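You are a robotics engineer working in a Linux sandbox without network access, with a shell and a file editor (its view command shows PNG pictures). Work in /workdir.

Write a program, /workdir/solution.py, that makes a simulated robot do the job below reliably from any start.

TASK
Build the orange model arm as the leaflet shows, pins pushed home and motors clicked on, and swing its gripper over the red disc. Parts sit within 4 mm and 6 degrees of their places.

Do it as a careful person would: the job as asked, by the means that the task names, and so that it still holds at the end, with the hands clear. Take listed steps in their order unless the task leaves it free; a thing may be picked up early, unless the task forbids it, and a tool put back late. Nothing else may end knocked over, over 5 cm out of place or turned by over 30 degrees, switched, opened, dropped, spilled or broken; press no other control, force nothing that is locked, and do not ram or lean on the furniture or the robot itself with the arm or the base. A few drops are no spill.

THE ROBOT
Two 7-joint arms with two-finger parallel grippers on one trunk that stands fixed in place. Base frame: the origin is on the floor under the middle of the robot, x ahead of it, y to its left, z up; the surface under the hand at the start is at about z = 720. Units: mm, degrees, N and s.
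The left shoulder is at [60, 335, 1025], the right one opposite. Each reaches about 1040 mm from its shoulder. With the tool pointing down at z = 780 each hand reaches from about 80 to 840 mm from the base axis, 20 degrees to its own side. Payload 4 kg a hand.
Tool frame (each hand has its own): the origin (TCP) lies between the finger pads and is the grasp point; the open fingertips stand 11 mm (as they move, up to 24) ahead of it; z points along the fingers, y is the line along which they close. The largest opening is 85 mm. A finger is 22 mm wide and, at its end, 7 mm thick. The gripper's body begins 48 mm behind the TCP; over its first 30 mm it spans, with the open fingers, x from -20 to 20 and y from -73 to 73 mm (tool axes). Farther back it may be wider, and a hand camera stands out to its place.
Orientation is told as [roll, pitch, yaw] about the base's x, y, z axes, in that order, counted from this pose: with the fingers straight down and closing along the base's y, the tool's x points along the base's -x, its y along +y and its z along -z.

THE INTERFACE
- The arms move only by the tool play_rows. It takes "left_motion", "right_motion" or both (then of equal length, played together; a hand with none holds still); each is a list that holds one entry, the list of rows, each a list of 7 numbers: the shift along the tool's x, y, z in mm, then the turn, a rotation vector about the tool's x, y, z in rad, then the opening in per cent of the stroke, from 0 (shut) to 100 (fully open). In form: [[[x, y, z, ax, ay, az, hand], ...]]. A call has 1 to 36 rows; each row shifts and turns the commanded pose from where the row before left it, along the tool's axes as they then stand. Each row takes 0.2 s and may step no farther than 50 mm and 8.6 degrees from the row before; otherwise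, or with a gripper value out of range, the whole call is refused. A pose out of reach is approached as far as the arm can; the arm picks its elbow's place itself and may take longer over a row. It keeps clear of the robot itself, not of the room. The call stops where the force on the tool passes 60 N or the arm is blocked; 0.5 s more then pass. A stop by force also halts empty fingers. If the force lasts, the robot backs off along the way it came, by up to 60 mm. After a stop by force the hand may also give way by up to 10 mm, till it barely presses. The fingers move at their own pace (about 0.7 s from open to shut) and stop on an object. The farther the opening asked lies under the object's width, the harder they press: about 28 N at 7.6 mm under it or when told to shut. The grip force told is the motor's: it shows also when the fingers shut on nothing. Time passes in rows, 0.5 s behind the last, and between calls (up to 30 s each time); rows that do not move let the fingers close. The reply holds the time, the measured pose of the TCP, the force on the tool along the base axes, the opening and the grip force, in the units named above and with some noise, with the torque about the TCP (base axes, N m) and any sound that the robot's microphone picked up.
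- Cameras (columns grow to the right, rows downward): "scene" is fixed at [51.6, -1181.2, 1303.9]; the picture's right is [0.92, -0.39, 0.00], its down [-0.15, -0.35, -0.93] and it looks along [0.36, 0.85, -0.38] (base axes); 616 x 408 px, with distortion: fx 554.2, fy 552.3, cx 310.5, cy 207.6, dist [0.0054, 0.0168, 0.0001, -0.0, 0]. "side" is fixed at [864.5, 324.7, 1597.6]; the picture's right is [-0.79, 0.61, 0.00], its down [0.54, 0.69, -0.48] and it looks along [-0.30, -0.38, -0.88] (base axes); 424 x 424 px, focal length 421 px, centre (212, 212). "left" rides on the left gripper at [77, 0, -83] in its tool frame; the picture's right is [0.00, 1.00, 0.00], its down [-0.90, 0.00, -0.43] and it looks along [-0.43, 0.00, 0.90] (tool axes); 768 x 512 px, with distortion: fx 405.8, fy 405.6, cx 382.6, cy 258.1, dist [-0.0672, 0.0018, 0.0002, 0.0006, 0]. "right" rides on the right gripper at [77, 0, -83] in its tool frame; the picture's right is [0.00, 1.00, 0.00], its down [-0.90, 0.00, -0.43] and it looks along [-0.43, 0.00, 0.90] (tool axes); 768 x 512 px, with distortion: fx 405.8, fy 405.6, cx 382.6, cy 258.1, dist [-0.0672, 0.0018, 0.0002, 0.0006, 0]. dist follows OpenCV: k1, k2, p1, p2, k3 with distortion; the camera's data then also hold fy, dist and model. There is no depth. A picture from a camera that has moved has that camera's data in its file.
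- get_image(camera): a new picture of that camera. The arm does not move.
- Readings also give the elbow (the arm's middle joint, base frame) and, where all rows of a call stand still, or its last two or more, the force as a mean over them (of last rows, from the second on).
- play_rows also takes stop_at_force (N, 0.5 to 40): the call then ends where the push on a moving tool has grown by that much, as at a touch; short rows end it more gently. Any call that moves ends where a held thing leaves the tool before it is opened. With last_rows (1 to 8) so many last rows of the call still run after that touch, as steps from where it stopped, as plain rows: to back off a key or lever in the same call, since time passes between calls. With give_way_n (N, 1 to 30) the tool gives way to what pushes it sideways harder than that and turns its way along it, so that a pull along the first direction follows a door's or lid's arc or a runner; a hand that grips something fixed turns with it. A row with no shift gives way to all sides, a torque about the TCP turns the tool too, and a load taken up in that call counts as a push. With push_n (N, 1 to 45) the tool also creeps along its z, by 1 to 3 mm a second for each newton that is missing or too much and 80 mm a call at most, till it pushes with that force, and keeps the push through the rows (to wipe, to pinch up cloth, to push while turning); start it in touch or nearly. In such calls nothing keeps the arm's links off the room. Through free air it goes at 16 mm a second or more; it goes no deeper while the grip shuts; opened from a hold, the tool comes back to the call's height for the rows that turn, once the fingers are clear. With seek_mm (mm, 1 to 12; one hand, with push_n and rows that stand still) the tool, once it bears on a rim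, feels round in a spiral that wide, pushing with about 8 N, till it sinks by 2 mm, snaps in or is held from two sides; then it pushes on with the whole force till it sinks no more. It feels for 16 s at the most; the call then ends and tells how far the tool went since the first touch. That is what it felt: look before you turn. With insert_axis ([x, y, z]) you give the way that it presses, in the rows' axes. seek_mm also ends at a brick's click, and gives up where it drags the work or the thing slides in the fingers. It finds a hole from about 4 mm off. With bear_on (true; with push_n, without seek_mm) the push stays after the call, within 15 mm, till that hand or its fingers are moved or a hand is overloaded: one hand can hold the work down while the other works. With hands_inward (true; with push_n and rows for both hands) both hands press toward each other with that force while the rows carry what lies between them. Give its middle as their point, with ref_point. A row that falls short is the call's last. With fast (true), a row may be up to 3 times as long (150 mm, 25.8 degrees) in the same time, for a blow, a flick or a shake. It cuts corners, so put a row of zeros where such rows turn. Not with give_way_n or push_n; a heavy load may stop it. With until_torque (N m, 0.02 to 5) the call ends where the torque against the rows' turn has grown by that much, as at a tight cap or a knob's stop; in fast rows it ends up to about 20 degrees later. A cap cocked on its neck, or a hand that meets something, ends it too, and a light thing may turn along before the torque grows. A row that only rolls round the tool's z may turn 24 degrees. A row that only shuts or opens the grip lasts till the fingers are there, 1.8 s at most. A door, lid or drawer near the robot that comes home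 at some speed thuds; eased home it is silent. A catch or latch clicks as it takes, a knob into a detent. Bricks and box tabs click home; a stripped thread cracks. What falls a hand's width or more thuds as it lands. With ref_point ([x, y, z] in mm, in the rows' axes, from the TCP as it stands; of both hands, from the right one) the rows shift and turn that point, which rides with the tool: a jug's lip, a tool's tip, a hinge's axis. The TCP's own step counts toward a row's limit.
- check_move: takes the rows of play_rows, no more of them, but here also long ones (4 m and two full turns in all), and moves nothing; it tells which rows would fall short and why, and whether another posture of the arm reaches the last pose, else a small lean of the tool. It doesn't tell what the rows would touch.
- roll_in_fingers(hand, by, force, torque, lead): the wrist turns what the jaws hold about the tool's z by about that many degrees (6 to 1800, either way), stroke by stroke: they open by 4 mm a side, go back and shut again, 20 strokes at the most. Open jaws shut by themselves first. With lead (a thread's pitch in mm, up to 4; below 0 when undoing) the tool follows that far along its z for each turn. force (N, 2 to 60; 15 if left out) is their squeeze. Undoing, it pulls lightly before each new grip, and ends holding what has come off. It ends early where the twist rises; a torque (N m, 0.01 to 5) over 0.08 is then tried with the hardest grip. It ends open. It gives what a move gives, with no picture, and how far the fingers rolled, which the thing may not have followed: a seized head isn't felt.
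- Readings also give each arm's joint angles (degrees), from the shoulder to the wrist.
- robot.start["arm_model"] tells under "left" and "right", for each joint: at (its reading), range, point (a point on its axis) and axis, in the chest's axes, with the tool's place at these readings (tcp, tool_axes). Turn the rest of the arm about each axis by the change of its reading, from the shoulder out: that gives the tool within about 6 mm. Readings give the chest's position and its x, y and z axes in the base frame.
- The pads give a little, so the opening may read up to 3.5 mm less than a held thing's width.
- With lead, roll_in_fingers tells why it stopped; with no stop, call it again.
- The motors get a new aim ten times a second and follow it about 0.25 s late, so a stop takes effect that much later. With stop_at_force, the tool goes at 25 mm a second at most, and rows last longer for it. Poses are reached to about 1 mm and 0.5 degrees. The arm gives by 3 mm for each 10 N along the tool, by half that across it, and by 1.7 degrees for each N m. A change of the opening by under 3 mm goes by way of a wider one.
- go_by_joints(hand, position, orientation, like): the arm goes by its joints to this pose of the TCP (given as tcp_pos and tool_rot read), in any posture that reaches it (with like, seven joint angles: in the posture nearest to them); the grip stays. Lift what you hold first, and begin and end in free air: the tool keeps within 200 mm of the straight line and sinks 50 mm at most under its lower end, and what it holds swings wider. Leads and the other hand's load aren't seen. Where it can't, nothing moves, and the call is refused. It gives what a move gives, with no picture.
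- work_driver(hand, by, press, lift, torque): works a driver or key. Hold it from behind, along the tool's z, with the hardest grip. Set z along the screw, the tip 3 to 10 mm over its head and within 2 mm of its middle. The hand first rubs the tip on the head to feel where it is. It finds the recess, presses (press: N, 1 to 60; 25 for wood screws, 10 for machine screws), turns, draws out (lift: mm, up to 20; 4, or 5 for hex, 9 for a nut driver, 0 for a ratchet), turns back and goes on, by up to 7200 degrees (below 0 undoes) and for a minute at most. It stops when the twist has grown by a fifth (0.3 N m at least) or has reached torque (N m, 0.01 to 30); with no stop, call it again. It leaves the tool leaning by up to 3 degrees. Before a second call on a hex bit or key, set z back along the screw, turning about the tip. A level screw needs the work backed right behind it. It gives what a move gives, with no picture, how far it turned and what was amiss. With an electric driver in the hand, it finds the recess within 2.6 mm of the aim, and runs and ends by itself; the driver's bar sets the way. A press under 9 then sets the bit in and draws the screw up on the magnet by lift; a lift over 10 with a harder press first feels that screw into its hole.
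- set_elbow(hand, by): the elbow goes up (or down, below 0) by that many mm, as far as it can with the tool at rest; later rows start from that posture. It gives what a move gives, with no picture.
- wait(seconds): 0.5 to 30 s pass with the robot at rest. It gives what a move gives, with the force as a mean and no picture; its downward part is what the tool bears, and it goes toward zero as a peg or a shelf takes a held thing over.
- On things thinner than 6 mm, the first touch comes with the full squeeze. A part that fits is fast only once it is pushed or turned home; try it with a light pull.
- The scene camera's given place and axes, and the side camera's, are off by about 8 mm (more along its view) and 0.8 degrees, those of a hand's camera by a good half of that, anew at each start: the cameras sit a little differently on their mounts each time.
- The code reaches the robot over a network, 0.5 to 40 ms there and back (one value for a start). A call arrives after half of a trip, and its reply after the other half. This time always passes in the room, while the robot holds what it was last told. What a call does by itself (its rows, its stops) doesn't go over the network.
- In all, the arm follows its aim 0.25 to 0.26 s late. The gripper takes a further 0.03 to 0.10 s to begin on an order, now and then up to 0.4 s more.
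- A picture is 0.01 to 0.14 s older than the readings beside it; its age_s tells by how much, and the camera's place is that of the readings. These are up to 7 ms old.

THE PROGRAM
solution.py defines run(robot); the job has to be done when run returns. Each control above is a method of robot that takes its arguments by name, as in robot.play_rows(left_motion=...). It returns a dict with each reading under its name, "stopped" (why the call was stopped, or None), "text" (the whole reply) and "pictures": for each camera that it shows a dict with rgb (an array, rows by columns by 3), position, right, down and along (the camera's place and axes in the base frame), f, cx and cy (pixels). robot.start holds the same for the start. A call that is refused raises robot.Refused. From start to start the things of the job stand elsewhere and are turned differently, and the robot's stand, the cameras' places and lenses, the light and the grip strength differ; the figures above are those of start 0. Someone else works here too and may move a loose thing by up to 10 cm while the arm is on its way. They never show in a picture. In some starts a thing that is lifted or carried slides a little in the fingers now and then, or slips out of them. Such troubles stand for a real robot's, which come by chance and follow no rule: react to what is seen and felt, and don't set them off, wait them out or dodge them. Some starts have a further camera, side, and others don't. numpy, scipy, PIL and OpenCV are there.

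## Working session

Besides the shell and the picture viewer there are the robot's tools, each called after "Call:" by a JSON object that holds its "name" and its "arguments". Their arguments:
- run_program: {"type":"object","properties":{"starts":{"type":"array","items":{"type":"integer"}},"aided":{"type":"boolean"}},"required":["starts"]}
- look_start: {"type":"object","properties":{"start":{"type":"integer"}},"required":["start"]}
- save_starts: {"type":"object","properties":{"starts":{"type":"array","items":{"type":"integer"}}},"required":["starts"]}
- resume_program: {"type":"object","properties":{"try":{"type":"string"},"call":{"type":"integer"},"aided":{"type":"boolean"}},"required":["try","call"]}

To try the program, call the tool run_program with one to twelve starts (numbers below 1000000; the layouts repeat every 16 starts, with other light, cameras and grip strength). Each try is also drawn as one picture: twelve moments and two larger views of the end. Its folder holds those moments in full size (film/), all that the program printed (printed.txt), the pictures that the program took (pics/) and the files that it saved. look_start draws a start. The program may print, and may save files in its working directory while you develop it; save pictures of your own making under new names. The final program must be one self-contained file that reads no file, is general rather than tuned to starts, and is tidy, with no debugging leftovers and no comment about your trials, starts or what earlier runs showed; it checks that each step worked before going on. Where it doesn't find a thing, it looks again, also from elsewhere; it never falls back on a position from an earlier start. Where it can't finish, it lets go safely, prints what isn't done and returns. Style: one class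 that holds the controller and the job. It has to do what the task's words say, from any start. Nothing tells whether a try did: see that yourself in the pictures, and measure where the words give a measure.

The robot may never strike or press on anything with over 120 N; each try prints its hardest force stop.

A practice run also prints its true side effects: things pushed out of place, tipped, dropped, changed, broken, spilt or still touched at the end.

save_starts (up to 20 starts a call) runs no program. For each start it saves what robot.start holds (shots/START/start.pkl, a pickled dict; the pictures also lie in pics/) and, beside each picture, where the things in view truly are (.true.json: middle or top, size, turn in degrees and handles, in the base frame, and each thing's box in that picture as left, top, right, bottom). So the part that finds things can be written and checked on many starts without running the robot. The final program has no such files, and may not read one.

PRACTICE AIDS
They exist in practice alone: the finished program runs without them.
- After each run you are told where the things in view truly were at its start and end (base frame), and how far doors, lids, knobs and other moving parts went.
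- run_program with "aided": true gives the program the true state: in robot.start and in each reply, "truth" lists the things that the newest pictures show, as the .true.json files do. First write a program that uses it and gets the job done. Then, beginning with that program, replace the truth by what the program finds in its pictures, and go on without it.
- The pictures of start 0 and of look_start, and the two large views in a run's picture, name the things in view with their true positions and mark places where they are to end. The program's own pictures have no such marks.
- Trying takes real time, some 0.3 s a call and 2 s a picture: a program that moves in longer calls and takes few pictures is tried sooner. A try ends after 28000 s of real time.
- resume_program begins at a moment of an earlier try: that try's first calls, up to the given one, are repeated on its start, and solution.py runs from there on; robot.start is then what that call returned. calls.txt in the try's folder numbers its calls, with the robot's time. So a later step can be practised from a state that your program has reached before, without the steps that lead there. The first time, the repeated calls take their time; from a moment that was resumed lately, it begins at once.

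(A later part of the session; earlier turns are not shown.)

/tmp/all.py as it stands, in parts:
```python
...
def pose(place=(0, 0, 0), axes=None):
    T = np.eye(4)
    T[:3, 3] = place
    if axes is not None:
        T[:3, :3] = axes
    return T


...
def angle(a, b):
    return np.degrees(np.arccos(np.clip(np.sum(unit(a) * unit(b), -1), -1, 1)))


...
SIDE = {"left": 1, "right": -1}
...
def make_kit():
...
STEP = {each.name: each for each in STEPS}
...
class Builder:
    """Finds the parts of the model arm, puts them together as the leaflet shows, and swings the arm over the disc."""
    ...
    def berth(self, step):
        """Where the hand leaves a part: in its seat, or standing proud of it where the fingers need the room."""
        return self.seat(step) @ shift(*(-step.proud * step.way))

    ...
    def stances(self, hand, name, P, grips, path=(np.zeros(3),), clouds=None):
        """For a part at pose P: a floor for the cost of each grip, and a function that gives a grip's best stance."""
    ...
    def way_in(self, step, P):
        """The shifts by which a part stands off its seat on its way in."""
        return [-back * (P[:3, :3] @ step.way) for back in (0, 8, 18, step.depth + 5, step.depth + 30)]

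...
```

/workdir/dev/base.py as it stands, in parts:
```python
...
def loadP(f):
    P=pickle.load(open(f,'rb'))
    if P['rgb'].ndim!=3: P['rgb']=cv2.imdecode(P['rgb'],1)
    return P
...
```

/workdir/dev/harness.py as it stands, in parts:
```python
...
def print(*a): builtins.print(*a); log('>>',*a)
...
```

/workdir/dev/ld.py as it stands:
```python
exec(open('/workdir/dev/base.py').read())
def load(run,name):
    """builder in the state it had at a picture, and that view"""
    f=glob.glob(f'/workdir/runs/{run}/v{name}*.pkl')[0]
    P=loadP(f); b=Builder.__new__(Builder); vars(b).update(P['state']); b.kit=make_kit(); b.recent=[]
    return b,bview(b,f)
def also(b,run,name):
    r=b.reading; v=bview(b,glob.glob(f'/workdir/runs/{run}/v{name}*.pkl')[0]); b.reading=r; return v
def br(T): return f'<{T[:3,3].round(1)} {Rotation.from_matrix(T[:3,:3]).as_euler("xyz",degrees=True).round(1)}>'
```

```bash
cd /workdir; python3 dev/lg.py 016_start10 354 | cut -c1-230 | head -60; cat dev/t16.py; cat dev/base.py; cat src/d_*.py | sed -n 1,118p
```

```text
  check_seat( blue motor ) @356
    refine forearm 0.75 0.75 <[581.3 -79.6 883.7] [-0.5 -1.4 -112.1]> d [-0.2 -0. 0. ] [-0. -0.1 0.4]
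   refine blue motor 0.66 1.00 <[581.5 -78.5 919.8] [-1.1 -1. -112.3]> d [-0.2 -0.6 0.1] [-0.6 0.4 -0.3]
assemble( elbow pin ) @356
 plan( elbow pin <[560.3 -70.8 897.2] [-90.5 -1.4 -112.1]> ) = None cpu 16.3
 plan( elbow pin <[560.3 -70.8 897.2] [-90.5 -1.4 -112.1]> ) = None cpu 4.2
 move_aside( elbow pin ) @356
  take( left elbow pin {<[646.8 45.1 748.2] [179.5 -8. 1.9]> opening=42 cost=3.32} ) @356
   refine elbow pin 0.85 0.99 <[658.3 45.2 736. ] [-67. -0.5 -90.7]> d [0.2 -0.1 -0.3] [-0. 2.3 -1. ]
  lay_down( left ) @369
>> Stopped: there is no room to lay down the elbow pin.
>> Not done: the elbow pin; the conduit; the gripper; the swing over the disc.
lay_down( left ) @369
#370 621s/6.2 l 11 {f4} [646.5,45.8,755.3] [0.3,8.0,179.5] F [-0.1,0.4,0.4] w 21.9 40.4 stopped in row 5 (left hand): the force on the tool changed by as much as was asked; the commanded pose now lies on the row's line,as far alon
 seat pedestal [-0.7 0.6 0.5] <[576.7 -89.5 729.3] [-0.4 0.3 -90.9]>
 seat post [-0.8 0.8 0.3] <[576.5 -234.2 729.2] [0.3 0.1 -89.5]>
 seat turret [1.2 0.4 0.4] <[577.2 -89.9 754.3] [-0.1 0. -111.6]>
 seat cradle [0.2 0.5 0.8] <[576.4 -233.8 789.4] [-0. -0.6 -89.5]>
 seat black motor [-0.4 0.7 0.2] <[589.1 -59.9 777.9] [0.1 -0.1 -111.7]>
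 seat disc [-1.3 0.4 2.7] <[576.7 -233.9 801.2] [-2.7 -0.4 -89.3]>
 seat lower arm [0.5 0.3 0.8] <[578.7 -87.3 848.3] [0.2 0.3 -112.2]>
 seat shoulder pin [0.1 0.8 1.9] <[560.5 -88.5 797.2] [-90.2 -0. -109.7]>
 seat forearm [-2.3 1.4 1.9] <[581.3 -79.6 883.7] [-0.5 -1.4 -112.1]>
 seat blue motor [0.1 0.6 0.8] <[581.5 -78.5 919.8] [-1.1 -1. -112.3]>
>> built 10 real 1160 robot 949
# offline planner test from truth
exec(open('dev/base.py').read())
def from_truth(k):
    b=Builder(Fake(shot(k))); b.unknown_height=0; tr=truth(k)
    pins=[t['centre'] for t in tr if t['name']=='joint pin']
    sy=round((np.mean(pins,0)[1]-170)/10)*10; sx=round((np.mean(pins,0)[0]-90)/25)*25
    P=b.places['plate']=pose((sx,sy,720))@turn(Z,-90); b.places['stand']=P@shift(-220,-15)
    b.places['shoulder pin'],b.places['elbow pin']=[b.places['stand']@r for r in RACK]
    L=[t for t in tr if 'leaflet' in t['name']]
    b.places['leaflet']=pose((*L[0]['centre'][:2],720))@turn(Z,L[0]['yaw']+90)@shift(-96.5) if L else pose((sx+227,sy-100,720))
    mot=iter(('black motor','blue motor'))
    for t in tr:
        n=NAMES.get(t['name']) or (t['name']=='model motor' and next(mot))
        if not n: continue
        th=b.kit[n]
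        if n=='lower arm': T=turn(Z,t['yaw'])@turn(X,90)
        else: T=turn(Z,t['yaw'])
        T=shift(*(np.array(t['centre'])-apply(T,th.form.middle)))@T
        if n!='lower arm' or t['centre'][2]<735: T[2,3]-=b.height(th.form,T)
        b.places[n]=T
    while not L and least_gap(b.kit['leaflet'].form,b.places['leaflet'],b.obstacles('leaflet')[:-2],15)<15: b.places['leaflet'][0,3]+=10
    return b
def show(s): return f"tilt {angle(s.pose[:3,2],-Z):.0f} yaw {to_angles(s.pose)[2]:.0f} open {s.opening-s.grip.width:.0f} c {s.cost:.1f}"
if __name__=='__main__':
  for k in map(int,sys.argv[1:]):
    b=from_truth(k); print('layout',k,b.places['plate'][:2,3],flush=True)
    for st in STEPS:
        t=time.time(); P=b.berth(st); path=b.way_in(st,P); blk=b.in_the_way(st)
        for n in blk: b.places[n]=b.free_spots(n,b.kit[n].rests[:1])[0]
        p=b.plan(st.name,P,path)
        if p is None: print('   ',st.name,'NONE')
        elif hasattr(p,'meeting'):
            put=b.stances(OTHER[p.hand],st.name,P,[p.taken],path)[1](0)
            print('   ',st.name,'PASS',p.hand,f'{p.cost:.1f}',p.pick.grip.pose[:3,3].round(),show(p.pick),'|',p.taken.pose[:3,3].round(),show(put),'meet',p.meeting[:3,3].round(),[round(angle((p.meeting@g)[:3,2],-Z)) for g in(p.pick.grip.pose,p.taken.pose)],f'{time.time()-t:.1f}s',blk or '',flush=True)
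        elif p.cost>3 or blk or time.time()-t>3:
            put=b.stances(p.hand,st.name,P,[p.pick.grip],path)[1](0)
            print('   ',st.name,p.hand,f'{p.cost:.1f}',p.pick.grip.pose[:3,3].round(),show(p.pick),'|',show(put),f'{time.time()-t:.1f}s',blk or '',flush=True)
        b.places[st.name]=b.seat(st); b.built.append(st.name)
import os; os.environ['OMP_NUM_THREADS']=os.environ['OPENBLAS_NUM_THREADS']='1'
import glob,pickle,time,json,sys
_src=''.join(open(f).read() for f in sorted(glob.glob('/workdir/src/[a-k]_*.py'))); open('/tmp/all.py','w').write(_src); exec(compile(_src,'/tmp/all.py','exec'))
sys.path.insert(0,'/workdir/dev'); import cam
np.set_printoptions(suppress=True,linewidth=170,precision=2)
def dots(v,forms,c=None,r=None,size=500):
    if c is None: M=np.array([[-1,0,767.],[0,-1,511]]); sz=(768,512)
    else:
        uv=pixels(v,apply(inverse(v.camera),c)); s=r*v.focal[0]/apply(inverse(v.camera),c)[2]; k=size/(2*s)
        M=np.array([[-k,0,size/2+k*uv[0]],[0,-k,size/2+k*uv[1]]]); sz=(size,size)
    im=cv2.warpAffine(v.rgb,M,sz,flags=cv2.INTER_CUBIC)
    for f,T in forms:
        l=trace(v,f,T,spacing=2.5 if c is not None else 4)
        for p,rim in zip(l.uv@M[:,:2].T+M[:,2],l.rim): cv2.circle(im,tuple(int(round(x*8)) for x in p),7,(0,255,0) if rim else (0,255,255),-1,cv2.LINE_AA,3)
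    return im
def pview(P,mount=None):
    v=make_view(P); v.hand=P['cam']; v.rgb=P['rgb']; v.last=P['last']
    v.tool=from_angles(P['last'][v.hand+'_tcp_pos'],P['last'][v.hand+'_tool_rot']); v.opening=P['last'][v.hand+'_grip_width']
    if mount: v.camera=v.told@mount[v.hand]
    return v
_mk=make_kit; _K=[]
def make_kit():
    if not _K: _K.append(_mk())
    return _K[0]
class Fake:
    """kinematic stand-in"""
    class Refused(Exception): pass
    def __init__(s,start):
        s.start=start; s.L={k:v for k,v in start.items() if k!='pictures'}; s.n=0; s.rows=0
    def play_rows(s,**kw):
        s.L=dict(s.L); s.n+=1
        for h in SIDE:
            if h+'_motion' in kw:
                T=from_angles(s.L[h+'_tcp_pos'],s.L[h+'_tool_rot'])
                assert len(kw[h+'_motion'][0])<=36
                for r in kw[h+'_motion'][0]:
                    assert np.linalg.norm(r[:3])<=50 and np.degrees(np.linalg.norm(r[3:6]))<=8.6,r
                    T=T@from_step(np.array(r)); s.rows+=1
                s.L[h+'_tcp_pos']=T[:3,3].tolist(); s.L[h+'_tool_rot']=to_angles(T).tolist(); s.L[h+'_grip_width']=r[6]*.85
        return s.L
    def check_move(s,**kw): return {}
    def get_image(s,camera):
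        P=dict(s.start['pictures'][camera]); C=from_angles(s.L[camera+'_tcp_pos'],s.L[camera+'_tool_rot'])@CAMERA
        P.update(position=C[:3,3],right=C[:3,0],down=C[:3,1],along=C[:3,2]); return {'pictures':{camera:P}}
def shot(k): return pickle.load(open(f'/workdir/shots/{k}/start.pkl','rb'))
def loadP(f):
    P=pickle.load(open(f,'rb'))
    if P['rgb'].ndim!=3: P['rgb']=cv2.imdecode(P['rgb'],1)
    return P
def bview(b,f):
    P=loadP(f); b.reading=P['last']; v=b.view_of(P['cam'],P); v.rgb=v.image.clip(0,255).astype(np.uint8); v.name=os.path.basename(f)[:-4]; v.state=P['state']; return v
def truth(k):
    out=[]
    for f in glob.glob(f'/workdir/shots/{k%16}/pics/*.true.json'):
        for t in json.load(open(f))['things']:
            if not any(o['name']==t['name'] and o['centre']==t['centre'] for o in out): out.append(t)
    return out
NAMES={'disc post':'post','disc cradle':'cradle','model disc':'disc','arm pedestal':'pedestal','arm turret':'turret','lower arm':'lower arm','forearm':'forearm','model gripper':'gripper','cable conduit':'conduit'}
def make_kit():
    import hashlib
    h=hashlib.md5(b''.join(open(f,'rb').read() for f in sorted(glob.glob('/workdir/src/[ade]_*.py')))).hexdigest()
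    f=f'/tmp/kit_{h}.pkl'
    if not _K:
        if not os.path.exists(f): pickle.dump(_mk(),open(f,'wb'))
        _K.append(pickle.load(open(f,'rb')))
    return _K[0]


# ---------------------------------------------------------------- the shapes of the kit and of the hand

def plate_shape():
    screws = [mark(circle(3.8, 10.5, (x, y)), Z) for x in (-45, 185) for y in (-50, 50)]
    return shape([block((-55, 195), (-60, 60), (0, 10), "navy", 1.2), drum(10, (10, 30), "steel", 2.8),
                  drum(6, (10, 24), "steel", 2.3, at=(145, 0))], screws)


def stand_shape():
    rails = [block((x - 1.5, x + 1.5), (102, 131), (14, 19), "steel") for x in (8, 22, 78, 92)]
    return shape([block((-22, 22), (-18, 18), (0, 24), "steel"), block((77, 113), (-17, 17), (0, 68), "steel"),
                  block((22, 77), (-12, 12), (0, 3.5), "steel"), block((42.5, 57.5), (12, 102), (0, 3.5), "steel"),
                  block((3, 97), (102, 131), (0, 14), "steel")] + rails,
                 [window((-11, 11), (-8, 8), 24), window((84, 106), (-10, 10), 68)])


def leaflet_shape():
    return shape([slab([(0, 5), (1.8, 4), (150.3, 261.2), (148.5, 262.2)], (-210, 210), "white"),
                  block((0, 193), (-210, 210), (0, 2), "white")])


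def turret_shape():
    return shape([drum(29, (0, 24), "orange", 0.5), slab(arched((-15, 23), (24, 56), 5.2), (-16, 16), "orange"),
                  block((-46, -24), (-14, 14), (12, 24), "orange", 1.7), drum(4.8, (24, 30), "steel", 1, at=(-33, 0))],
                 [window((-6.6, 14.6), (-7.5, 7.5), 56), bore(5, 4, 43, 16), mark(circle(9), -Z)])


def lower_arm_shape():
    ball = 3.2 * unit([v for v in itertools.product((-1, 0, 1), repeat=3) if any(v)])

    def piece(*stations):
        core = np.array([(x + dx, y, z) for x, z in stations for dx in (-13, 13) for y in (-10.6, 10.6)])
        return solid((core[:, None] + ball).reshape(-1, 3), "orange", False)

    solids, holes = [piece((7, -23.7), (-7, 23.7))], []
    for s in (1, -1):
        solids += [piece((7 * s, -23.7 * s), (7 * s, -34.4 * s)),
                   block((7 * s - 10.2, 7 * s + 10.2), (-6.5, 6.5), sorted((-36 * s, -63.5 * s)), "orange", 1)]
        holes.append(bore(5, 7 * s, -50.5 * s, 6.5))
    return shape(solids, holes)


def forearm_shape():
    pegs = [drum(3, (25.5, 33), "steel", 1, at=(x, 0)) for x in (40, 118)]
    return shape([slab(arched((-20, 20), (0, 36), 6.9, 3.4), (-15.9, 15.9), "orange"),
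                  block((-58, -18), (-14.3, 14.3), (0.5, 16.6), "steel", 2.4),
                  block((17, 141), (-12.2, 12.2), (6, 25.6), "orange", 2.2),
                  block((138.4, 171.8), (-15.9, 15.9), (0.3, 26), "orange"), drum(4.8, (36, 44.5), "steel", 1)] + pegs,
                 [window((144.4, 165.8), (-9.7, 9.7), 26), bore(4.9, 0, 13.3, 15.9)])


def gripper_shape():
    claws = [slab([(2.1 * s, 0), (4.8 * s, 0), (8.9 * s, 22.4), (2.1 * s, 22.4)], (-4.8, 4.8), "black") for s in (-1, 1)]
    return shape([block((-14, 14), (-13, 13), (63, 80), "white", 1.5),
                  block((-10, 10), (-9, 9), (22.4, 64), "white", 1.2)] + claws)


def conduit_shape():
    bend = np.linspace(0, np.pi, 11)
    path = np.r_[[[39, 0, 12.5]], np.c_[39 * np.cos(bend), 0 * bend, 20.2 + 20.4 * np.sin(bend)], [[-39, 0, 12.5]]]
    rings = [apply(pose(p) @ aligned(Z, t), circle(5.4)) for p, t in zip(path, unit(np.gradient(path, axis=0)))]
    return shape([drum(8.8, (0, 12.5), "black", 0.5, at=(x, 0)) for x in (-39, 39)]
                 + [solid(np.vstack(pair), "black", False) for pair in zip(rings, rings[1:])])


def motor_shape(paint):
    return shape([drum(11.9, (11.2, 30.1), paint, 2.2), drum(11.9, (0, 11.2), "steel", 0.5)])


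def pedestal_shape():
    return shape([drum(28.9, (0, 23.7), "black", 0.5), drum(8, (23.7, 46.3), "steel", 3)], [mark(circle(11), -Z)])


def post_shape():
    return shape([drum(15, (0, 15.8), "steel", 0.5), drum(9, (15.8, 60), "steel", 0.5), drum(5, (60, 69), "steel", 1.7)])


def cradle_shape():
    return shape([drum(22.8, (0, 19.7), "steel", 0.5)], [mark(circle(17.5, 19.7), Z), mark(circle(6), -Z)])


def disc_shape():
    return shape([drum(29, (6.6, 18.5), "red", 0.4, 0.4), drum(16, (0, 6.6), "red")])


def pin_shape():
    return shape([drum(10.9, (-16.8, 0), "black", 1, 1.9), drum(4, (0, 31.4), "steel", 2.2)])


def fingertip(opening):
    """How far the fingertips stand ahead of the TCP."""
    return min(24.0, np.sqrt(57.15 ** 2 - (opening / 2 - 4.9) ** 2) - 32)


@functools.lru_cache(maxsize=None)
def hand_shape(opening):
    """Fingers, links, body, camera and wrist in the tool's axes, at a whole number of mm of opening."""
    half, tip = opening / 2, fingertip(opening)
    knuckle = np.interp(opening, (0, 28, 85), (62, 68, 72)), np.interp(opening, (0, 28, 85), (-62, -68, -88))
    links = [(11, [(half, tip), (half + 7, tip), (half + 7, tip - 38), (half, tip - 38)]),
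             (9, [(half + 6, tip - 2), (half + 13.5, tip - 7), (half + 14, tip - 40), (half + 6, tip - 40)]),
             (19.5, [(half + 1, tip - 43), (half + 4, tip - 37), (half + 11, tip - 37), (half + 14, tip - 43),
                     (20, -82), (6, -72)]),
             (13.5, [(half + 8, tip - 41), (half + 27, tip - 41), (half + 31, tip - 47), (knuckle[0], knuckle[1]),
                     (knuckle[0] - 5, knuckle[1] - 8), (30, -92)])]
    fingers = [solid([(x, s * y, z) for y, z in profile for x in (-width, width)], "black")
               for width, profile in links for s in (-1, 1)]
    return shape(fingers + [block((-20, 20), (-42, 42), (-101, -48), "black"), drum(46, (-350, -135), "white"),
                            drum(38, (-135, -98), "black"), block((-54, -28), (-17, 17), (-120, -82), "black"),
                            block((30, 99), (-15, 15), (-120, -84), "black"),
                            block((35, 80), (-45, 45), (-170, -135), "white")])


@functools.lru_cache(maxsize=None)
def hand_body(opening):
    return SimpleNamespace(form=hand_shape(opening), cloud=skin(hand_shape(opening), 4)[0])
```

```bash
cd /workdir; cat > dev/t40.py <<'E'
exec(open('dev/ld.py').read())
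st,n=pickle.load(open('runs/016_start10/s356.pkl','rb'))
b=Builder.__new__(Builder); vars(b).update(st); b.kit=make_kit(); b.recent=[]
b.reading=loadP(sorted(glob.glob('runs/016_start10/v35*.pkl'))[-1])['last']
name='elbow pin'; step=STEP[name]; P=b.berth(step); path=b.way_in(step,P); grips=b.kit[name].grips
print(b.shunned, len(grips))
for k,T in b.places.items(): print(k,br(T))
for hand in SIDE:
    for lab,PP,pp in (('pick',b.places[name],(np.zeros(3),)),('put',P,path)):
        fl,best=b.stances(hand,name,PP,grips,pp)
        out=[(g,best(g)) for g in range(len(grips)) if np.isfinite(fl[g])]
        print(hand,lab,'reach',len(out),'ok',sum(s is not None for g,s in out))
        for g,s in out:
            if s: print('   ',g,grips[g].pose[:3,3].round(1),grips[g].pose[:3,2].round(2),'w',grips[g].width,'tilt',round(angle(s.pose[:3,2],-Z)),s.pose[:3,2].round(2),round(s.cost,1))
E
python3 dev/t40.py
```

```text
[] 113
plate <[576.1 -89.8 720. ] [  0.   0. -90.]>
leaflet <[ 798.1 -135.   720.1] [-0.  -0.   5.2]>
stand <[561.3 130.1 720. ] [  0.   -0.  -90.1]>
conduit <[ 410.9 -205.9  720. ] [ -0.   -0.  127.9]>
elbow pin <[658.7  45.4 736. ] [-67.   -0.5 -88.2]>
gripper <[ 736.8 -111.7  720. ] [-0.  -0.  14.4]>
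pedestal <[576.7 -89.5 729.3] [ -0.4   0.3 -90.9]>
post <[ 576.5 -234.2  729.2] [  0.3   0.1 -89.5]>
turret <[577.2 -89.9 754.3] [  -0.1    0.  -111.6]>
cradle <[ 576.4 -233.8  789.4] [ -0.   -0.6 -89.5]>
black motor <[589.1 -59.9 777.9] [   0.1   -0.1 -111.7]>
disc <[ 576.7 -233.9  801.2] [ -2.7  -0.4 -89.3]>
lower arm <[578.7 -87.3 848.3] [   0.2    0.3 -112.2]>
shoulder pin <[560.5 -88.5 797.2] [ -90.2   -0.  -109.7]>
forearm <[581.3 -79.6 883.7] [  -0.5   -1.4 -112.1]>
blue motor <[581.5 -78.5 919.8] [  -1.1   -1.  -112.3]>
left pick reach 78 ok 8
    62 [-18.8   0.   -5.5] [ 0.97  0.   -0.26] w 22 tilt 8 [ 0.14 -0.01 -0.99] 3.2
    63 [-15.9   0.   -6.2] [ 0.97  0.   -0.26] w 22 tilt 8 [ 0.14 -0.01 -0.99] 3.3
    64 [-16.9   0.   -0.8] [ 0.87  0.   -0.5 ] w 22 tilt 7 [-0.12 -0.01 -0.99] 3.2
    65 [-14.3   0.   -2.3] [ 0.87  0.   -0.5 ] w 22 tilt 7 [-0.12 -0.01 -0.99] 3.4
    80 [16.9  0.  -0.7] [-0.87  0.   -0.5 ] w 22 tilt 7 [-0.12 -0.01 -0.99] 3.2
    81 [14.3  0.  -2.2] [-0.87  0.   -0.5 ] w 22 tilt 7 [-0.12 -0.01 -0.99] 3.4
    82 [18.8  0.  -5.5] [-0.97  0.   -0.26] w 22 tilt 8 [ 0.14 -0.01 -0.99] 3.2
    83 [15.9  0.  -6.2] [-0.97  0.   -0.26] w 22 tilt 8 [ 0.14 -0.01 -0.99] 3.3
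left put reach 66 ok 48
    0 [  0.   0. -27.] [0. 0. 1.] w 22 tilt 90 [ 0.93 -0.38 -0.01] 6.9
    1 [  0.   0. -24.] [0. 0. 1.] w 22 tilt 90 [ 0.93 -0.38 -0.01] 7.4
    2 [ -5.2   0.  -26.3] [0.26 0.   0.97] w 22 tilt 75 [ 0.89 -0.37 -0.27] 5.8
    3 [ -4.4   0.  -23.4] [0.26 0.   0.97] w 22 tilt 75 [ 0.89 -0.37 -0.27] 6.9
    4 [-10.    0.  -24.3] [0.5  0.   0.87] w 22 tilt 60 [ 0.79 -0.34 -0.51] 5.2
    5 [ -8.5   0.  -21.7] [0.5  0.   0.87] w 22 tilt 61 [ 0.75 -0.45 -0.49] 6.1
    6 [-14.1   0.  -21.1] [0.71 0.   0.71] w 22 tilt 47 [ 0.57 -0.45 -0.68] 4.6
    7 [-12.   0. -19.] [0.71 0.   0.71] w 22 tilt 91 [ 0.39 -0.92  0.01] 9.7
    8 [-17.3   0.  -17. ] [0.87 0.   0.5 ] w 22 tilt 30 [ 0.45 -0.2  -0.87] 4.0
    10 [-19.3   0.  -12.2] [0.97 0.   0.26] w 22 tilt 22 [ 0.13 -0.35 -0.93] 3.6
    12 [-20.   0.  -7.] [1. 0. 0.] w 22 tilt 1 [-0.02 -0.02 -1.  ] 3.5
    13 [-17.   0.  -7.] [1. 0. 0.] w 22 tilt 1 [-0.02 -0.02 -1.  ] 3.5
    36 [20.  0. -7.] [-1.  0. -0.] w 22 tilt 1 [-0.02 -0.02 -1.  ] 3.5
    37 [17.  0. -7.] [-1.  0. -0.] w 22 tilt 1 [-0.02 -0.02 -1.  ] 3.5
    38 [ 19.3   0.  -12.2] [-0.97  0.    0.26] w 22 tilt 22 [ 0.13 -0.35 -0.93] 3.6
    40 [ 17.3   0.  -17. ] [-0.87  0.    0.5 ] w 22 tilt 30 [ 0.45 -0.2  -0.87] 4.0
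    42 [ 14.1   0.  -21.1] [-0.71  0.    0.71] w 22 tilt 47 [ 0.57 -0.45 -0.68] 4.6
    43 [ 12.   0. -19.] [-0.71  0.    0.71] w 22 tilt 91 [ 0.39 -0.92  0.01] 9.7
    44 [ 10.    0.  -24.3] [-0.5   0.    0.87] w 22 tilt 60 [ 0.79 -0.34 -0.51] 5.2
    45 [  8.5   0.  -21.7] [-0.5   0.    0.87] w 22 tilt 60 [ 0.79 -0.34 -0.51] 6.1
    46 [  5.2   0.  -26.3] [-0.26  0.    0.97] w 22 tilt 75 [ 0.92 -0.31 -0.26] 5.9
    47 [  4.4   0.  -23.4] [-0.26  0.    0.97] w 22 tilt 75 [ 0.92 -0.31 -0.26] 7.0
    48 [  0.   0. -30.] [0. 0. 1.] w 22 tilt 90 [ 0.93 -0.38 -0.01] 6.9
    49 [  0.   0. -27.] [0. 0. 1.] w 22 tilt 90 [ 0.93 -0.38 -0.01] 6.9
    50 [ -5.    0.  -29.3] [0.26 0.   0.97] w 22 tilt 75 [ 0.89 -0.37 -0.27] 4.9
    51 [ -4.3   0.  -26.4] [0.26 0.   0.97] w 22 tilt 75 [ 0.87 -0.43 -0.26] 5.8
    52 [ -9.7   0.  -27.4] [0.5  0.   0.87] w 22 tilt 61 [ 0.75 -0.45 -0.49] 4.2
    53 [ -8.2   0.  -24.8] [0.5  0.   0.87] w 22 tilt 61 [ 0.75 -0.45 -0.49] 5.1
    54 [-13.8   0.  -24.3] [0.71 0.   0.71] w 22 tilt 47 [ 0.57 -0.45 -0.68] 3.6
    55 [-11.7   0.  -22.2] [0.71 0.   0.71] w 22 tilt 47 [ 0.57 -0.45 -0.68] 4.3
    56 [-16.9   0.  -20.3] [0.87 0.   0.5 ] w 22 tilt 33 [ 0.36 -0.41 -0.83] 2.9
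    57 [-14.3   0.  -18.8] [0.87 0.   0.5 ] w 22 tilt 33 [ 0.36 -0.41 -0.83] 3.4
    58 [-18.8   0.  -15.5] [0.97 0.   0.26] w 22 tilt 22 [ 0.13 -0.35 -0.93] 2.3
    59 [-15.9   0.  -14.8] [0.97 0.   0.26] w 22 tilt 22 [ 0.13 -0.35 -0.93] 2.6
    60 [-19.5   0.  -10.5] [1. 0. 0.] w 22 tilt 1 [-0.02 -0.02 -1.  ] 2.7
    61 [-16.5   0.  -10.5] [1. 0. 0.] w 22 tilt 1 [-0.02 -0.02 -1.  ] 2.7
    84 [ 19.5   0.  -10.5] [-1.  0. -0.] w 22 tilt 1 [-0.02 -0.02 -1.  ] 2.7
    85 [ 16.5   0.  -10.5] [-1.  0. -0.] w 22 tilt 1 [-0.02 -0.02 -1.  ] 2.7
    86 [ 18.8   0.  -15.5] [-0.97  0.    0.26] w 22 tilt 22 [ 0.13 -0.35 -0.93] 2.3
    87 [ 15.9   0.  -14.8] [-0.97  0.    0.26] w 22 tilt 22 [ 0.13 -0.35 -0.93] 2.6
    88 [ 16.9   0.  -20.3] [-0.87  0.    0.5 ] w 22 tilt 33 [ 0.36 -0.41 -0.83] 2.9
    89 [ 14.3   0.  -18.8] [-0.87  0.    0.5 ] w 22 tilt 33 [ 0.36 -0.41 -0.83] 3.4
    90 [ 13.8   0.  -24.3] [-0.71  0.    0.71] w 22 tilt 47 [ 0.57 -0.45 -0.68] 3.6
    91 [ 11.7   0.  -22.2] [-0.71  0.    0.71] w 22 tilt 47 [ 0.57 -0.45 -0.68] 4.3
    92 [  9.8   0.  -27.4] [-0.5   0.    0.87] w 22 tilt 60 [ 0.79 -0.34 -0.51] 4.2
    93 [  8.3   0.  -24.8] [-0.5   0.    0.87] w 22 tilt 60 [ 0.79 -0.34 -0.51] 5.1
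    94 [  5.    0.  -29.3] [-0.26  0.    0.97] w 22 tilt 75 [ 0.92 -0.31 -0.26] 5.0
    95 [  4.3   0.  -26.4] [-0.26  0.    0.97] w 22 tilt 75 [ 0.92 -0.31 -0.26] 5.9
right pick reach 76 ok 4
    62 [-18.8   0.   -5.5] [ 0.97  0.   -0.26] w 22 tilt 8 [ 0.14 -0.01 -0.99] 3.5
    63 [-15.9   0.   -6.2] [ 0.97  0.   -0.26] w 22 tilt 8 [ 0.14 -0.01 -0.99] 3.7
    82 [18.8  0.  -5.5] [-0.97  0.   -0.26] w 22 tilt 8 [ 0.14 -0.01 -0.99] 3.5
    83 [15.9  0.  -6.2] [-0.97  0.   -0.26] w 22 tilt 8 [ 0.14 -0.01 -0.99] 3.7
right put reach 96 ok 46
    0 [  0.   0. -27.] [0. 0. 1.] w 22 tilt 90 [ 0.93 -0.38 -0.01] 7.3
    1 [  0.   0. -24.] [0. 0. 1.] w 22 tilt 90 [ 0.93 -0.38 -0.01] 7.8
    2 [ -5.2   0.  -26.3] [0.26 0.   0.97] w 22 tilt 75 [ 0.89 -0.37 -0.27] 6.1
    3 [ -4.4   0.  -23.4] [0.26 0.   0.97] w 22 tilt 75 [ 0.92 -0.31 -0.26] 7.3
    4 [-10.    0.  -24.3] [0.5  0.   0.87] w 22 tilt 60 [ 0.84 -0.21 -0.49] 5.5
    5 [ -8.5   0.  -21.7] [0.5  0.   0.87] w 22 tilt 60 [ 0.84 -0.21 -0.49] 6.4
    6 [-14.1   0.  -21.1] [0.71 0.   0.71] w 22 tilt 46 [ 0.71 -0.11 -0.69] 4.7
    8 [-17.3   0.  -17. ] [0.87 0.   0.5 ] w 22 tilt 30 [ 0.45 -0.2  -0.87] 4.0
    10 [-19.3   0.  -12.2] [0.97 0.   0.26] w 22 tilt 20 [ 0.32  0.12 -0.94] 3.3
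    12 [-20.   0.  -7.] [1. 0. 0.] w 22 tilt 1 [-0.02 -0.02 -1.  ] 3.1
    13 [-17.   0.  -7.] [1. 0. 0.] w 22 tilt 1 [-0.02 -0.02 -1.  ] 3.1
    36 [20.  0. -7.] [-1.  0. -0.] w 22 tilt 1 [-0.02 -0.02 -1.  ] 3.1
    37 [17.  0. -7.] [-1.  0. -0.] w 22 tilt 1 [-0.02 -0.02 -1.  ] 3.1
    38 [ 19.3   0.  -12.2] [-0.97  0.    0.26] w 22 tilt 20 [ 0.32  0.12 -0.94] 3.3
    40 [ 17.3   0.  -17. ] [-0.87  0.    0.5 ] w 22 tilt 30 [ 0.45 -0.2  -0.87] 4.0
    42 [ 14.1   0.  -21.1] [-0.71  0.    0.71] w 22 tilt 46 [ 0.71 -0.11 -0.69] 4.7
    44 [ 10.    0.  -24.3] [-0.5   0.    0.87] w 22 tilt 60 [ 0.79 -0.34 -0.51] 5.5
    45 [  8.5   0.  -21.7] [-0.5   0.    0.87] w 22 tilt 60 [ 0.79 -0.34 -0.51] 6.4
    46 [  5.2   0.  -26.3] [-0.26  0.    0.97] w 22 tilt 75 [ 0.89 -0.37 -0.27] 6.1
    47 [  4.4   0.  -23.4] [-0.26  0.    0.97] w 22 tilt 75 [ 0.89 -0.37 -0.27] 7.3
    48 [  0.   0. -30.] [0. 0. 1.] w 22 tilt 90 [ 0.93 -0.38 -0.01] 7.3
    49 [  0.   0. -27.] [0. 0. 1.] w 22 tilt 90 [ 0.93 -0.38 -0.01] 7.3
    50 [ -5.    0.  -29.3] [0.26 0.   0.97] w 22 tilt 75 [ 0.92 -0.31 -0.26] 5.3
    51 [ -4.3   0.  -26.4] [0.26 0.   0.97] w 22 tilt 75 [ 0.92 -0.31 -0.26] 6.1
    52 [ -9.7   0.  -27.4] [0.5  0.   0.87] w 22 tilt 60 [ 0.84 -0.21 -0.49] 4.5
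    53 [ -8.2   0.  -24.8] [0.5  0.   0.87] w 22 tilt 60 [ 0.84 -0.21 -0.49] 5.4
    54 [-13.8   0.  -24.3] [0.71 0.   0.71] w 22 tilt 46 [ 0.71 -0.11 -0.69] 3.7
    55 [-11.7   0.  -22.2] [0.71 0.   0.71] w 22 tilt 46 [ 0.71 -0.11 -0.69] 4.4
    56 [-16.9   0.  -20.3] [0.87 0.   0.5 ] w 22 tilt 32 [ 0.53  0.   -0.85] 2.9
    57 [-14.3   0.  -18.8] [0.87 0.   0.5 ] w 22 tilt 32 [ 0.53  0.   -0.85] 3.4
    58 [-18.8   0.  -15.5] [0.97 0.   0.26] w 22 tilt 20 [ 0.32  0.12 -0.94] 2.0
    59 [-15.9   0.  -14.8] [0.97 0.   0.26] w 22 tilt 20 [ 0.32  0.12 -0.94] 2.3
    60 [-19.5   0.  -10.5] [1. 0. 0.] w 22 tilt 1 [-0.02 -0.02 -1.  ] 2.2
    61 [-16.5   0.  -10.5] [1. 0. 0.] w 22 tilt 1 [-0.02 -0.02 -1.  ] 2.2
    84 [ 19.5   0.  -10.5] [-1.  0. -0.] w 22 tilt 1 [-0.02 -0.02 -1.  ] 2.2
    85 [ 16.5   0.  -10.5] [-1.  0. -0.] w 22 tilt 1 [-0.02 -0.02 -1.  ] 2.2
    86 [ 18.8   0.  -15.5] [-0.97  0.    0.26] w 22 tilt 20 [ 0.32  0.12 -0.94] 2.0
    87 [ 15.9   0.  -14.8] [-0.97  0.    0.26] w 22 tilt 20 [ 0.32  0.12 -0.94] 2.3
    88 [ 16.9   0.  -20.3] [-0.87  0.    0.5 ] w 22 tilt 32 [ 0.53  0.   -0.85] 2.9
    89 [ 14.3   0.  -18.8] [-0.87  0.    0.5 ] w 22 tilt 32 [ 0.53  0.   -0.85] 3.4
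    90 [ 13.8   0.  -24.3] [-0.71  0.    0.71] w 22 tilt 46 [ 0.71 -0.11 -0.69] 3.7
    91 [ 11.7   0.  -22.2] [-0.71  0.    0.71] w 22 tilt 46 [ 0.71 -0.11 -0.69] 4.4
    92 [  9.8   0.  -27.4] [-0.5   0.    0.87] w 22 tilt 60 [ 0.79 -0.34 -0.51] 4.6
    93 [  8.3   0.  -24.8] [-0.5   0.    0.87] w 22 tilt 60 [ 0.79 -0.34 -0.51] 5.4
    94 [  5.    0.  -29.3] [-0.26  0.    0.97] w 22 tilt 75 [ 0.89 -0.37 -0.27] 5.3
    95 [  4.3   0.  -26.4] [-0.26  0.    0.97] w 22 tilt 75 [ 0.89 -0.37 -0.27] 6.2
```

```bash
cd /workdir; ls runs/016_start10/ | tail -30; ls runs/016_start10/film
```

```text
v121l.pkl
v131l.pkl
v137r.pkl
v147r.pkl
v157r.pkl
v161r.pkl
v170r.pkl
v186r.pkl
v190r.pkl
v201r.pkl
v211r.pkl
v217l.pkl
v226l.pkl
v229r.pkl
v243r.pkl
v247l.pkl
v259r.pkl
v265l.pkl
v275l.pkl
v285l.pkl
v291r.pkl
v301r.pkl
v305r.pkl
v315r.pkl
v319l.pkl
v331r.pkl
v337r.pkl
v348r.pkl
v356r.pkl
v362l.pkl
00_0s.png
01_27s.png
02_54s.png
03_106s.png
04_142s.png
05_185s.png
06_218s.png
07_271s.png
08_341s.png
09_425s.png
10_533s.png
11_629s.png
```

```bash
cd /workdir; python3 - <<'E'
import json,glob
for k in (0,10,3):
  for f in sorted(glob.glob(f'shots/{k}/pics/*.true.json')):
    th=json.load(open(f))['things']
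    print(k,f.split('/')[-1],[(t['name'],t['centre'],t.get('size')) for t in th if t['name'] in('joint pin','model motor')])
E
ls runs/016_start0/ | grep -v pkl
```

```text
0 000_left.true.json [('joint pin', [666.0, 215.0, 740.0], [22.0, 22.0, 48.0]), ('joint pin', [665.0, 145.0, 739.0], [22.0, 22.0, 48.0]), ('model motor', [451.0, 17.0, 735.0], [24.0, 24.0, 30.0]), ('model motor', [507.0, -258.0, 735.0], [24.0, 24.0, 30.0])]
0 000_right.true.json [('joint pin', [666.0, 215.0, 740.0], [22.0, 22.0, 48.0]), ('joint pin', [665.0, 145.0, 739.0], [22.0, 22.0, 48.0]), ('model motor', [451.0, 17.0, 735.0], [24.0, 24.0, 30.0]), ('model motor', [507.0, -258.0, 735.0], [24.0, 24.0, 30.0])]
0 000_scene.true.json [('joint pin', [666.0, 215.0, 740.0], [22.0, 22.0, 48.0]), ('joint pin', [665.0, 145.0, 739.0], [22.0, 22.0, 48.0]), ('model motor', [451.0, 17.0, 735.0], [24.0, 24.0, 30.0]), ('model motor', [507.0, -258.0, 735.0], [24.0, 24.0, 30.0])]
0 000_side.true.json [('joint pin', [666.0, 215.0, 740.0], [22.0, 22.0, 48.0]), ('joint pin', [665.0, 145.0, 739.0], [22.0, 22.0, 48.0]), ('model motor', [451.0, 17.0, 735.0], [24.0, 24.0, 30.0]), ('model motor', [507.0, -258.0, 735.0], [24.0, 24.0, 30.0])]
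10 000_left.true.json [('joint pin', [666.0, 115.0, 740.0], [22.0, 22.0, 48.0]), ('joint pin', [665.0, 45.0, 739.0], [22.0, 22.0, 48.0]), ('model motor', [494.0, -194.0, 735.0], [24.0, 24.0, 30.0]), ('model motor', [397.0, -442.0, 735.0], [24.0, 24.0, 30.0])]
10 000_right.true.json [('joint pin', [666.0, 115.0, 740.0], [22.0, 22.0, 48.0]), ('joint pin', [665.0, 45.0, 739.0], [22.0, 22.0, 48.0]), ('model motor', [494.0, -194.0, 735.0], [24.0, 24.0, 30.0]), ('model motor', [397.0, -442.0, 735.0], [24.0, 24.0, 30.0])]
10 000_scene.true.json [('joint pin', [666.0, 115.0, 740.0], [22.0, 22.0, 48.0]), ('joint pin', [665.0, 45.0, 739.0], [22.0, 22.0, 48.0]), ('model motor', [494.0, -194.0, 735.0], [24.0, 24.0, 30.0]), ('model motor', [397.0, -442.0, 735.0], [24.0, 24.0, 30.0])]
10 000_side.true.json [('joint pin', [666.0, 115.0, 740.0], [22.0, 22.0, 48.0]), ('joint pin', [665.0, 45.0, 739.0], [22.0, 22.0, 48.0]), ('model motor', [494.0, -194.0, 735.0], [24.0, 24.0, 30.0]), ('model motor', [397.0, -442.0, 735.0], [24.0, 24.0, 30.0])]
3 000_left.true.json [('joint pin', [665.0, 315.0, 740.0], [22.0, 22.0, 48.0]), ('joint pin', [665.0, 245.0, 739.0], [22.0, 22.0, 48.0]), ('model motor', [481.0, 241.0, 735.0], [24.0, 24.0, 30.0]), ('model motor', [478.0, -180.0, 735.0], [24.0, 24.0, 30.0])]
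3 000_right.true.json [('joint pin', [665.0, 315.0, 740.0], [22.0, 22.0, 48.0]), ('joint pin', [665.0, 245.0, 739.0], [22.0, 22.0, 48.0]), ('model motor', [481.0, 241.0, 735.0], [24.0, 24.0, 30.0]), ('model motor', [478.0, -180.0, 735.0], [24.0, 24.0, 30.0])]
3 000_scene.true.json [('joint pin', [665.0, 315.0, 740.0], [22.0, 22.0, 48.0]), ('joint pin', [665.0, 245.0, 739.0], [22.0, 22.0, 48.0]), ('model motor', [481.0, 241.0, 735.0], [24.0, 24.0, 30.0]), ('model motor', [478.0, -180.0, 735.0], [24.0, 24.0, 30.0])]
3 000_side.true.json [('joint pin', [665.0, 315.0, 740.0], [22.0, 22.0, 48.0]), ('joint pin', [665.0, 245.0, 739.0], [22.0, 22.0, 48.0]), ('model motor', [481.0, 241.0, 735.0], [24.0, 24.0, 30.0]), ('model motor', [478.0, -180.0, 735.0], [24.0, 24.0, 30.0])]
calls.txt
film
film.png
log.txt
pics
printed.txt
solution.py
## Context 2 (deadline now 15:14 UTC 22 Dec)
Hands may interleave (gap 4 mm) w/o refusal -> hand-over is the universal regrasp. Robot swivel goes to 75+ for sideways tools. Dither useless; use feedback steps.
Light varies: start 5 right cam overexposed; disc top washed out by glare at ~25 deg. Table z 720 in all starts.
src/: a_geometry b_arm c_vision d_parts e_search f_kit g_builder ; dev/base.py loads them for offline tests.
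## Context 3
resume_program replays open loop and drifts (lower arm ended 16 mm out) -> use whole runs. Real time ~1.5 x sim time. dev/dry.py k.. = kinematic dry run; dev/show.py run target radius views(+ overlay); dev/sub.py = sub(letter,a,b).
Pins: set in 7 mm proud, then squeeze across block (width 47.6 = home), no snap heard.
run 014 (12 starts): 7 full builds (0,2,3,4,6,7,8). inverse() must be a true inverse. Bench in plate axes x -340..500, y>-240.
```

```bash
cd /workdir; grep -n "pass_over\|^assemble" runs/016_start9/log.txt | cut -c1-260 | head -50
```

```text
72:assemble( pedestal ) @40
110:assemble( post ) @62
149:assemble( turret ) @86
207:assemble( cradle ) @117
254:assemble( black motor ) @143
299:assemble( disc ) @165
345:assemble( lower arm ) @189
364:  pass_over( left {hand=left pick={grip={name=lower arm pose=<[ 1.  14.6 -3.4] [-50.8 -68.8 138.9]> width=31.10 cost=0.00 spares=[20 13 7] square=<[ 1.  14.6 -3.4] [-50.8 -68.8 138.9]>} cost=0} taken={pose=<[-3.4  0.  35.7] [180.  15.   0.]> width=27.60 co
486:  =pass_over False cpu 22.6
488:assemble( lower arm ) @321
597:assemble( lower arm ) @426
706:assemble( lower arm ) @531
815:assemble( lower arm ) @636
924:assemble( lower arm ) @741
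1062:assemble( shoulder pin ) @861
1109:assemble( shoulder pin ) @885
1141:assemble( forearm ) @901
1191:assemble( blue motor ) @929
1234:assemble( elbow pin ) @951
1250:  pass_over( left {hand=left pick={grip={name=elbow pin pose=<[18.2  0.  33.5] [180. -60. 180.]> width=8 cost=0.00 spares=[20 13 7] square=<[18.2  0.  33.5] [180. -60. 180.]>} cost=0} taken={pose=<[  8.3  14.3 -10.5] [120.  90.   0.]> width=22 cost=0.00 s
1268:  =pass_over True cpu 0.9
1270:assemble( elbow pin ) @976
1304:assemble( elbow pin ) @987
1341:assemble( conduit ) @1001
1379:assemble( conduit ) @1023
1420:assemble( gripper ) @1045
```

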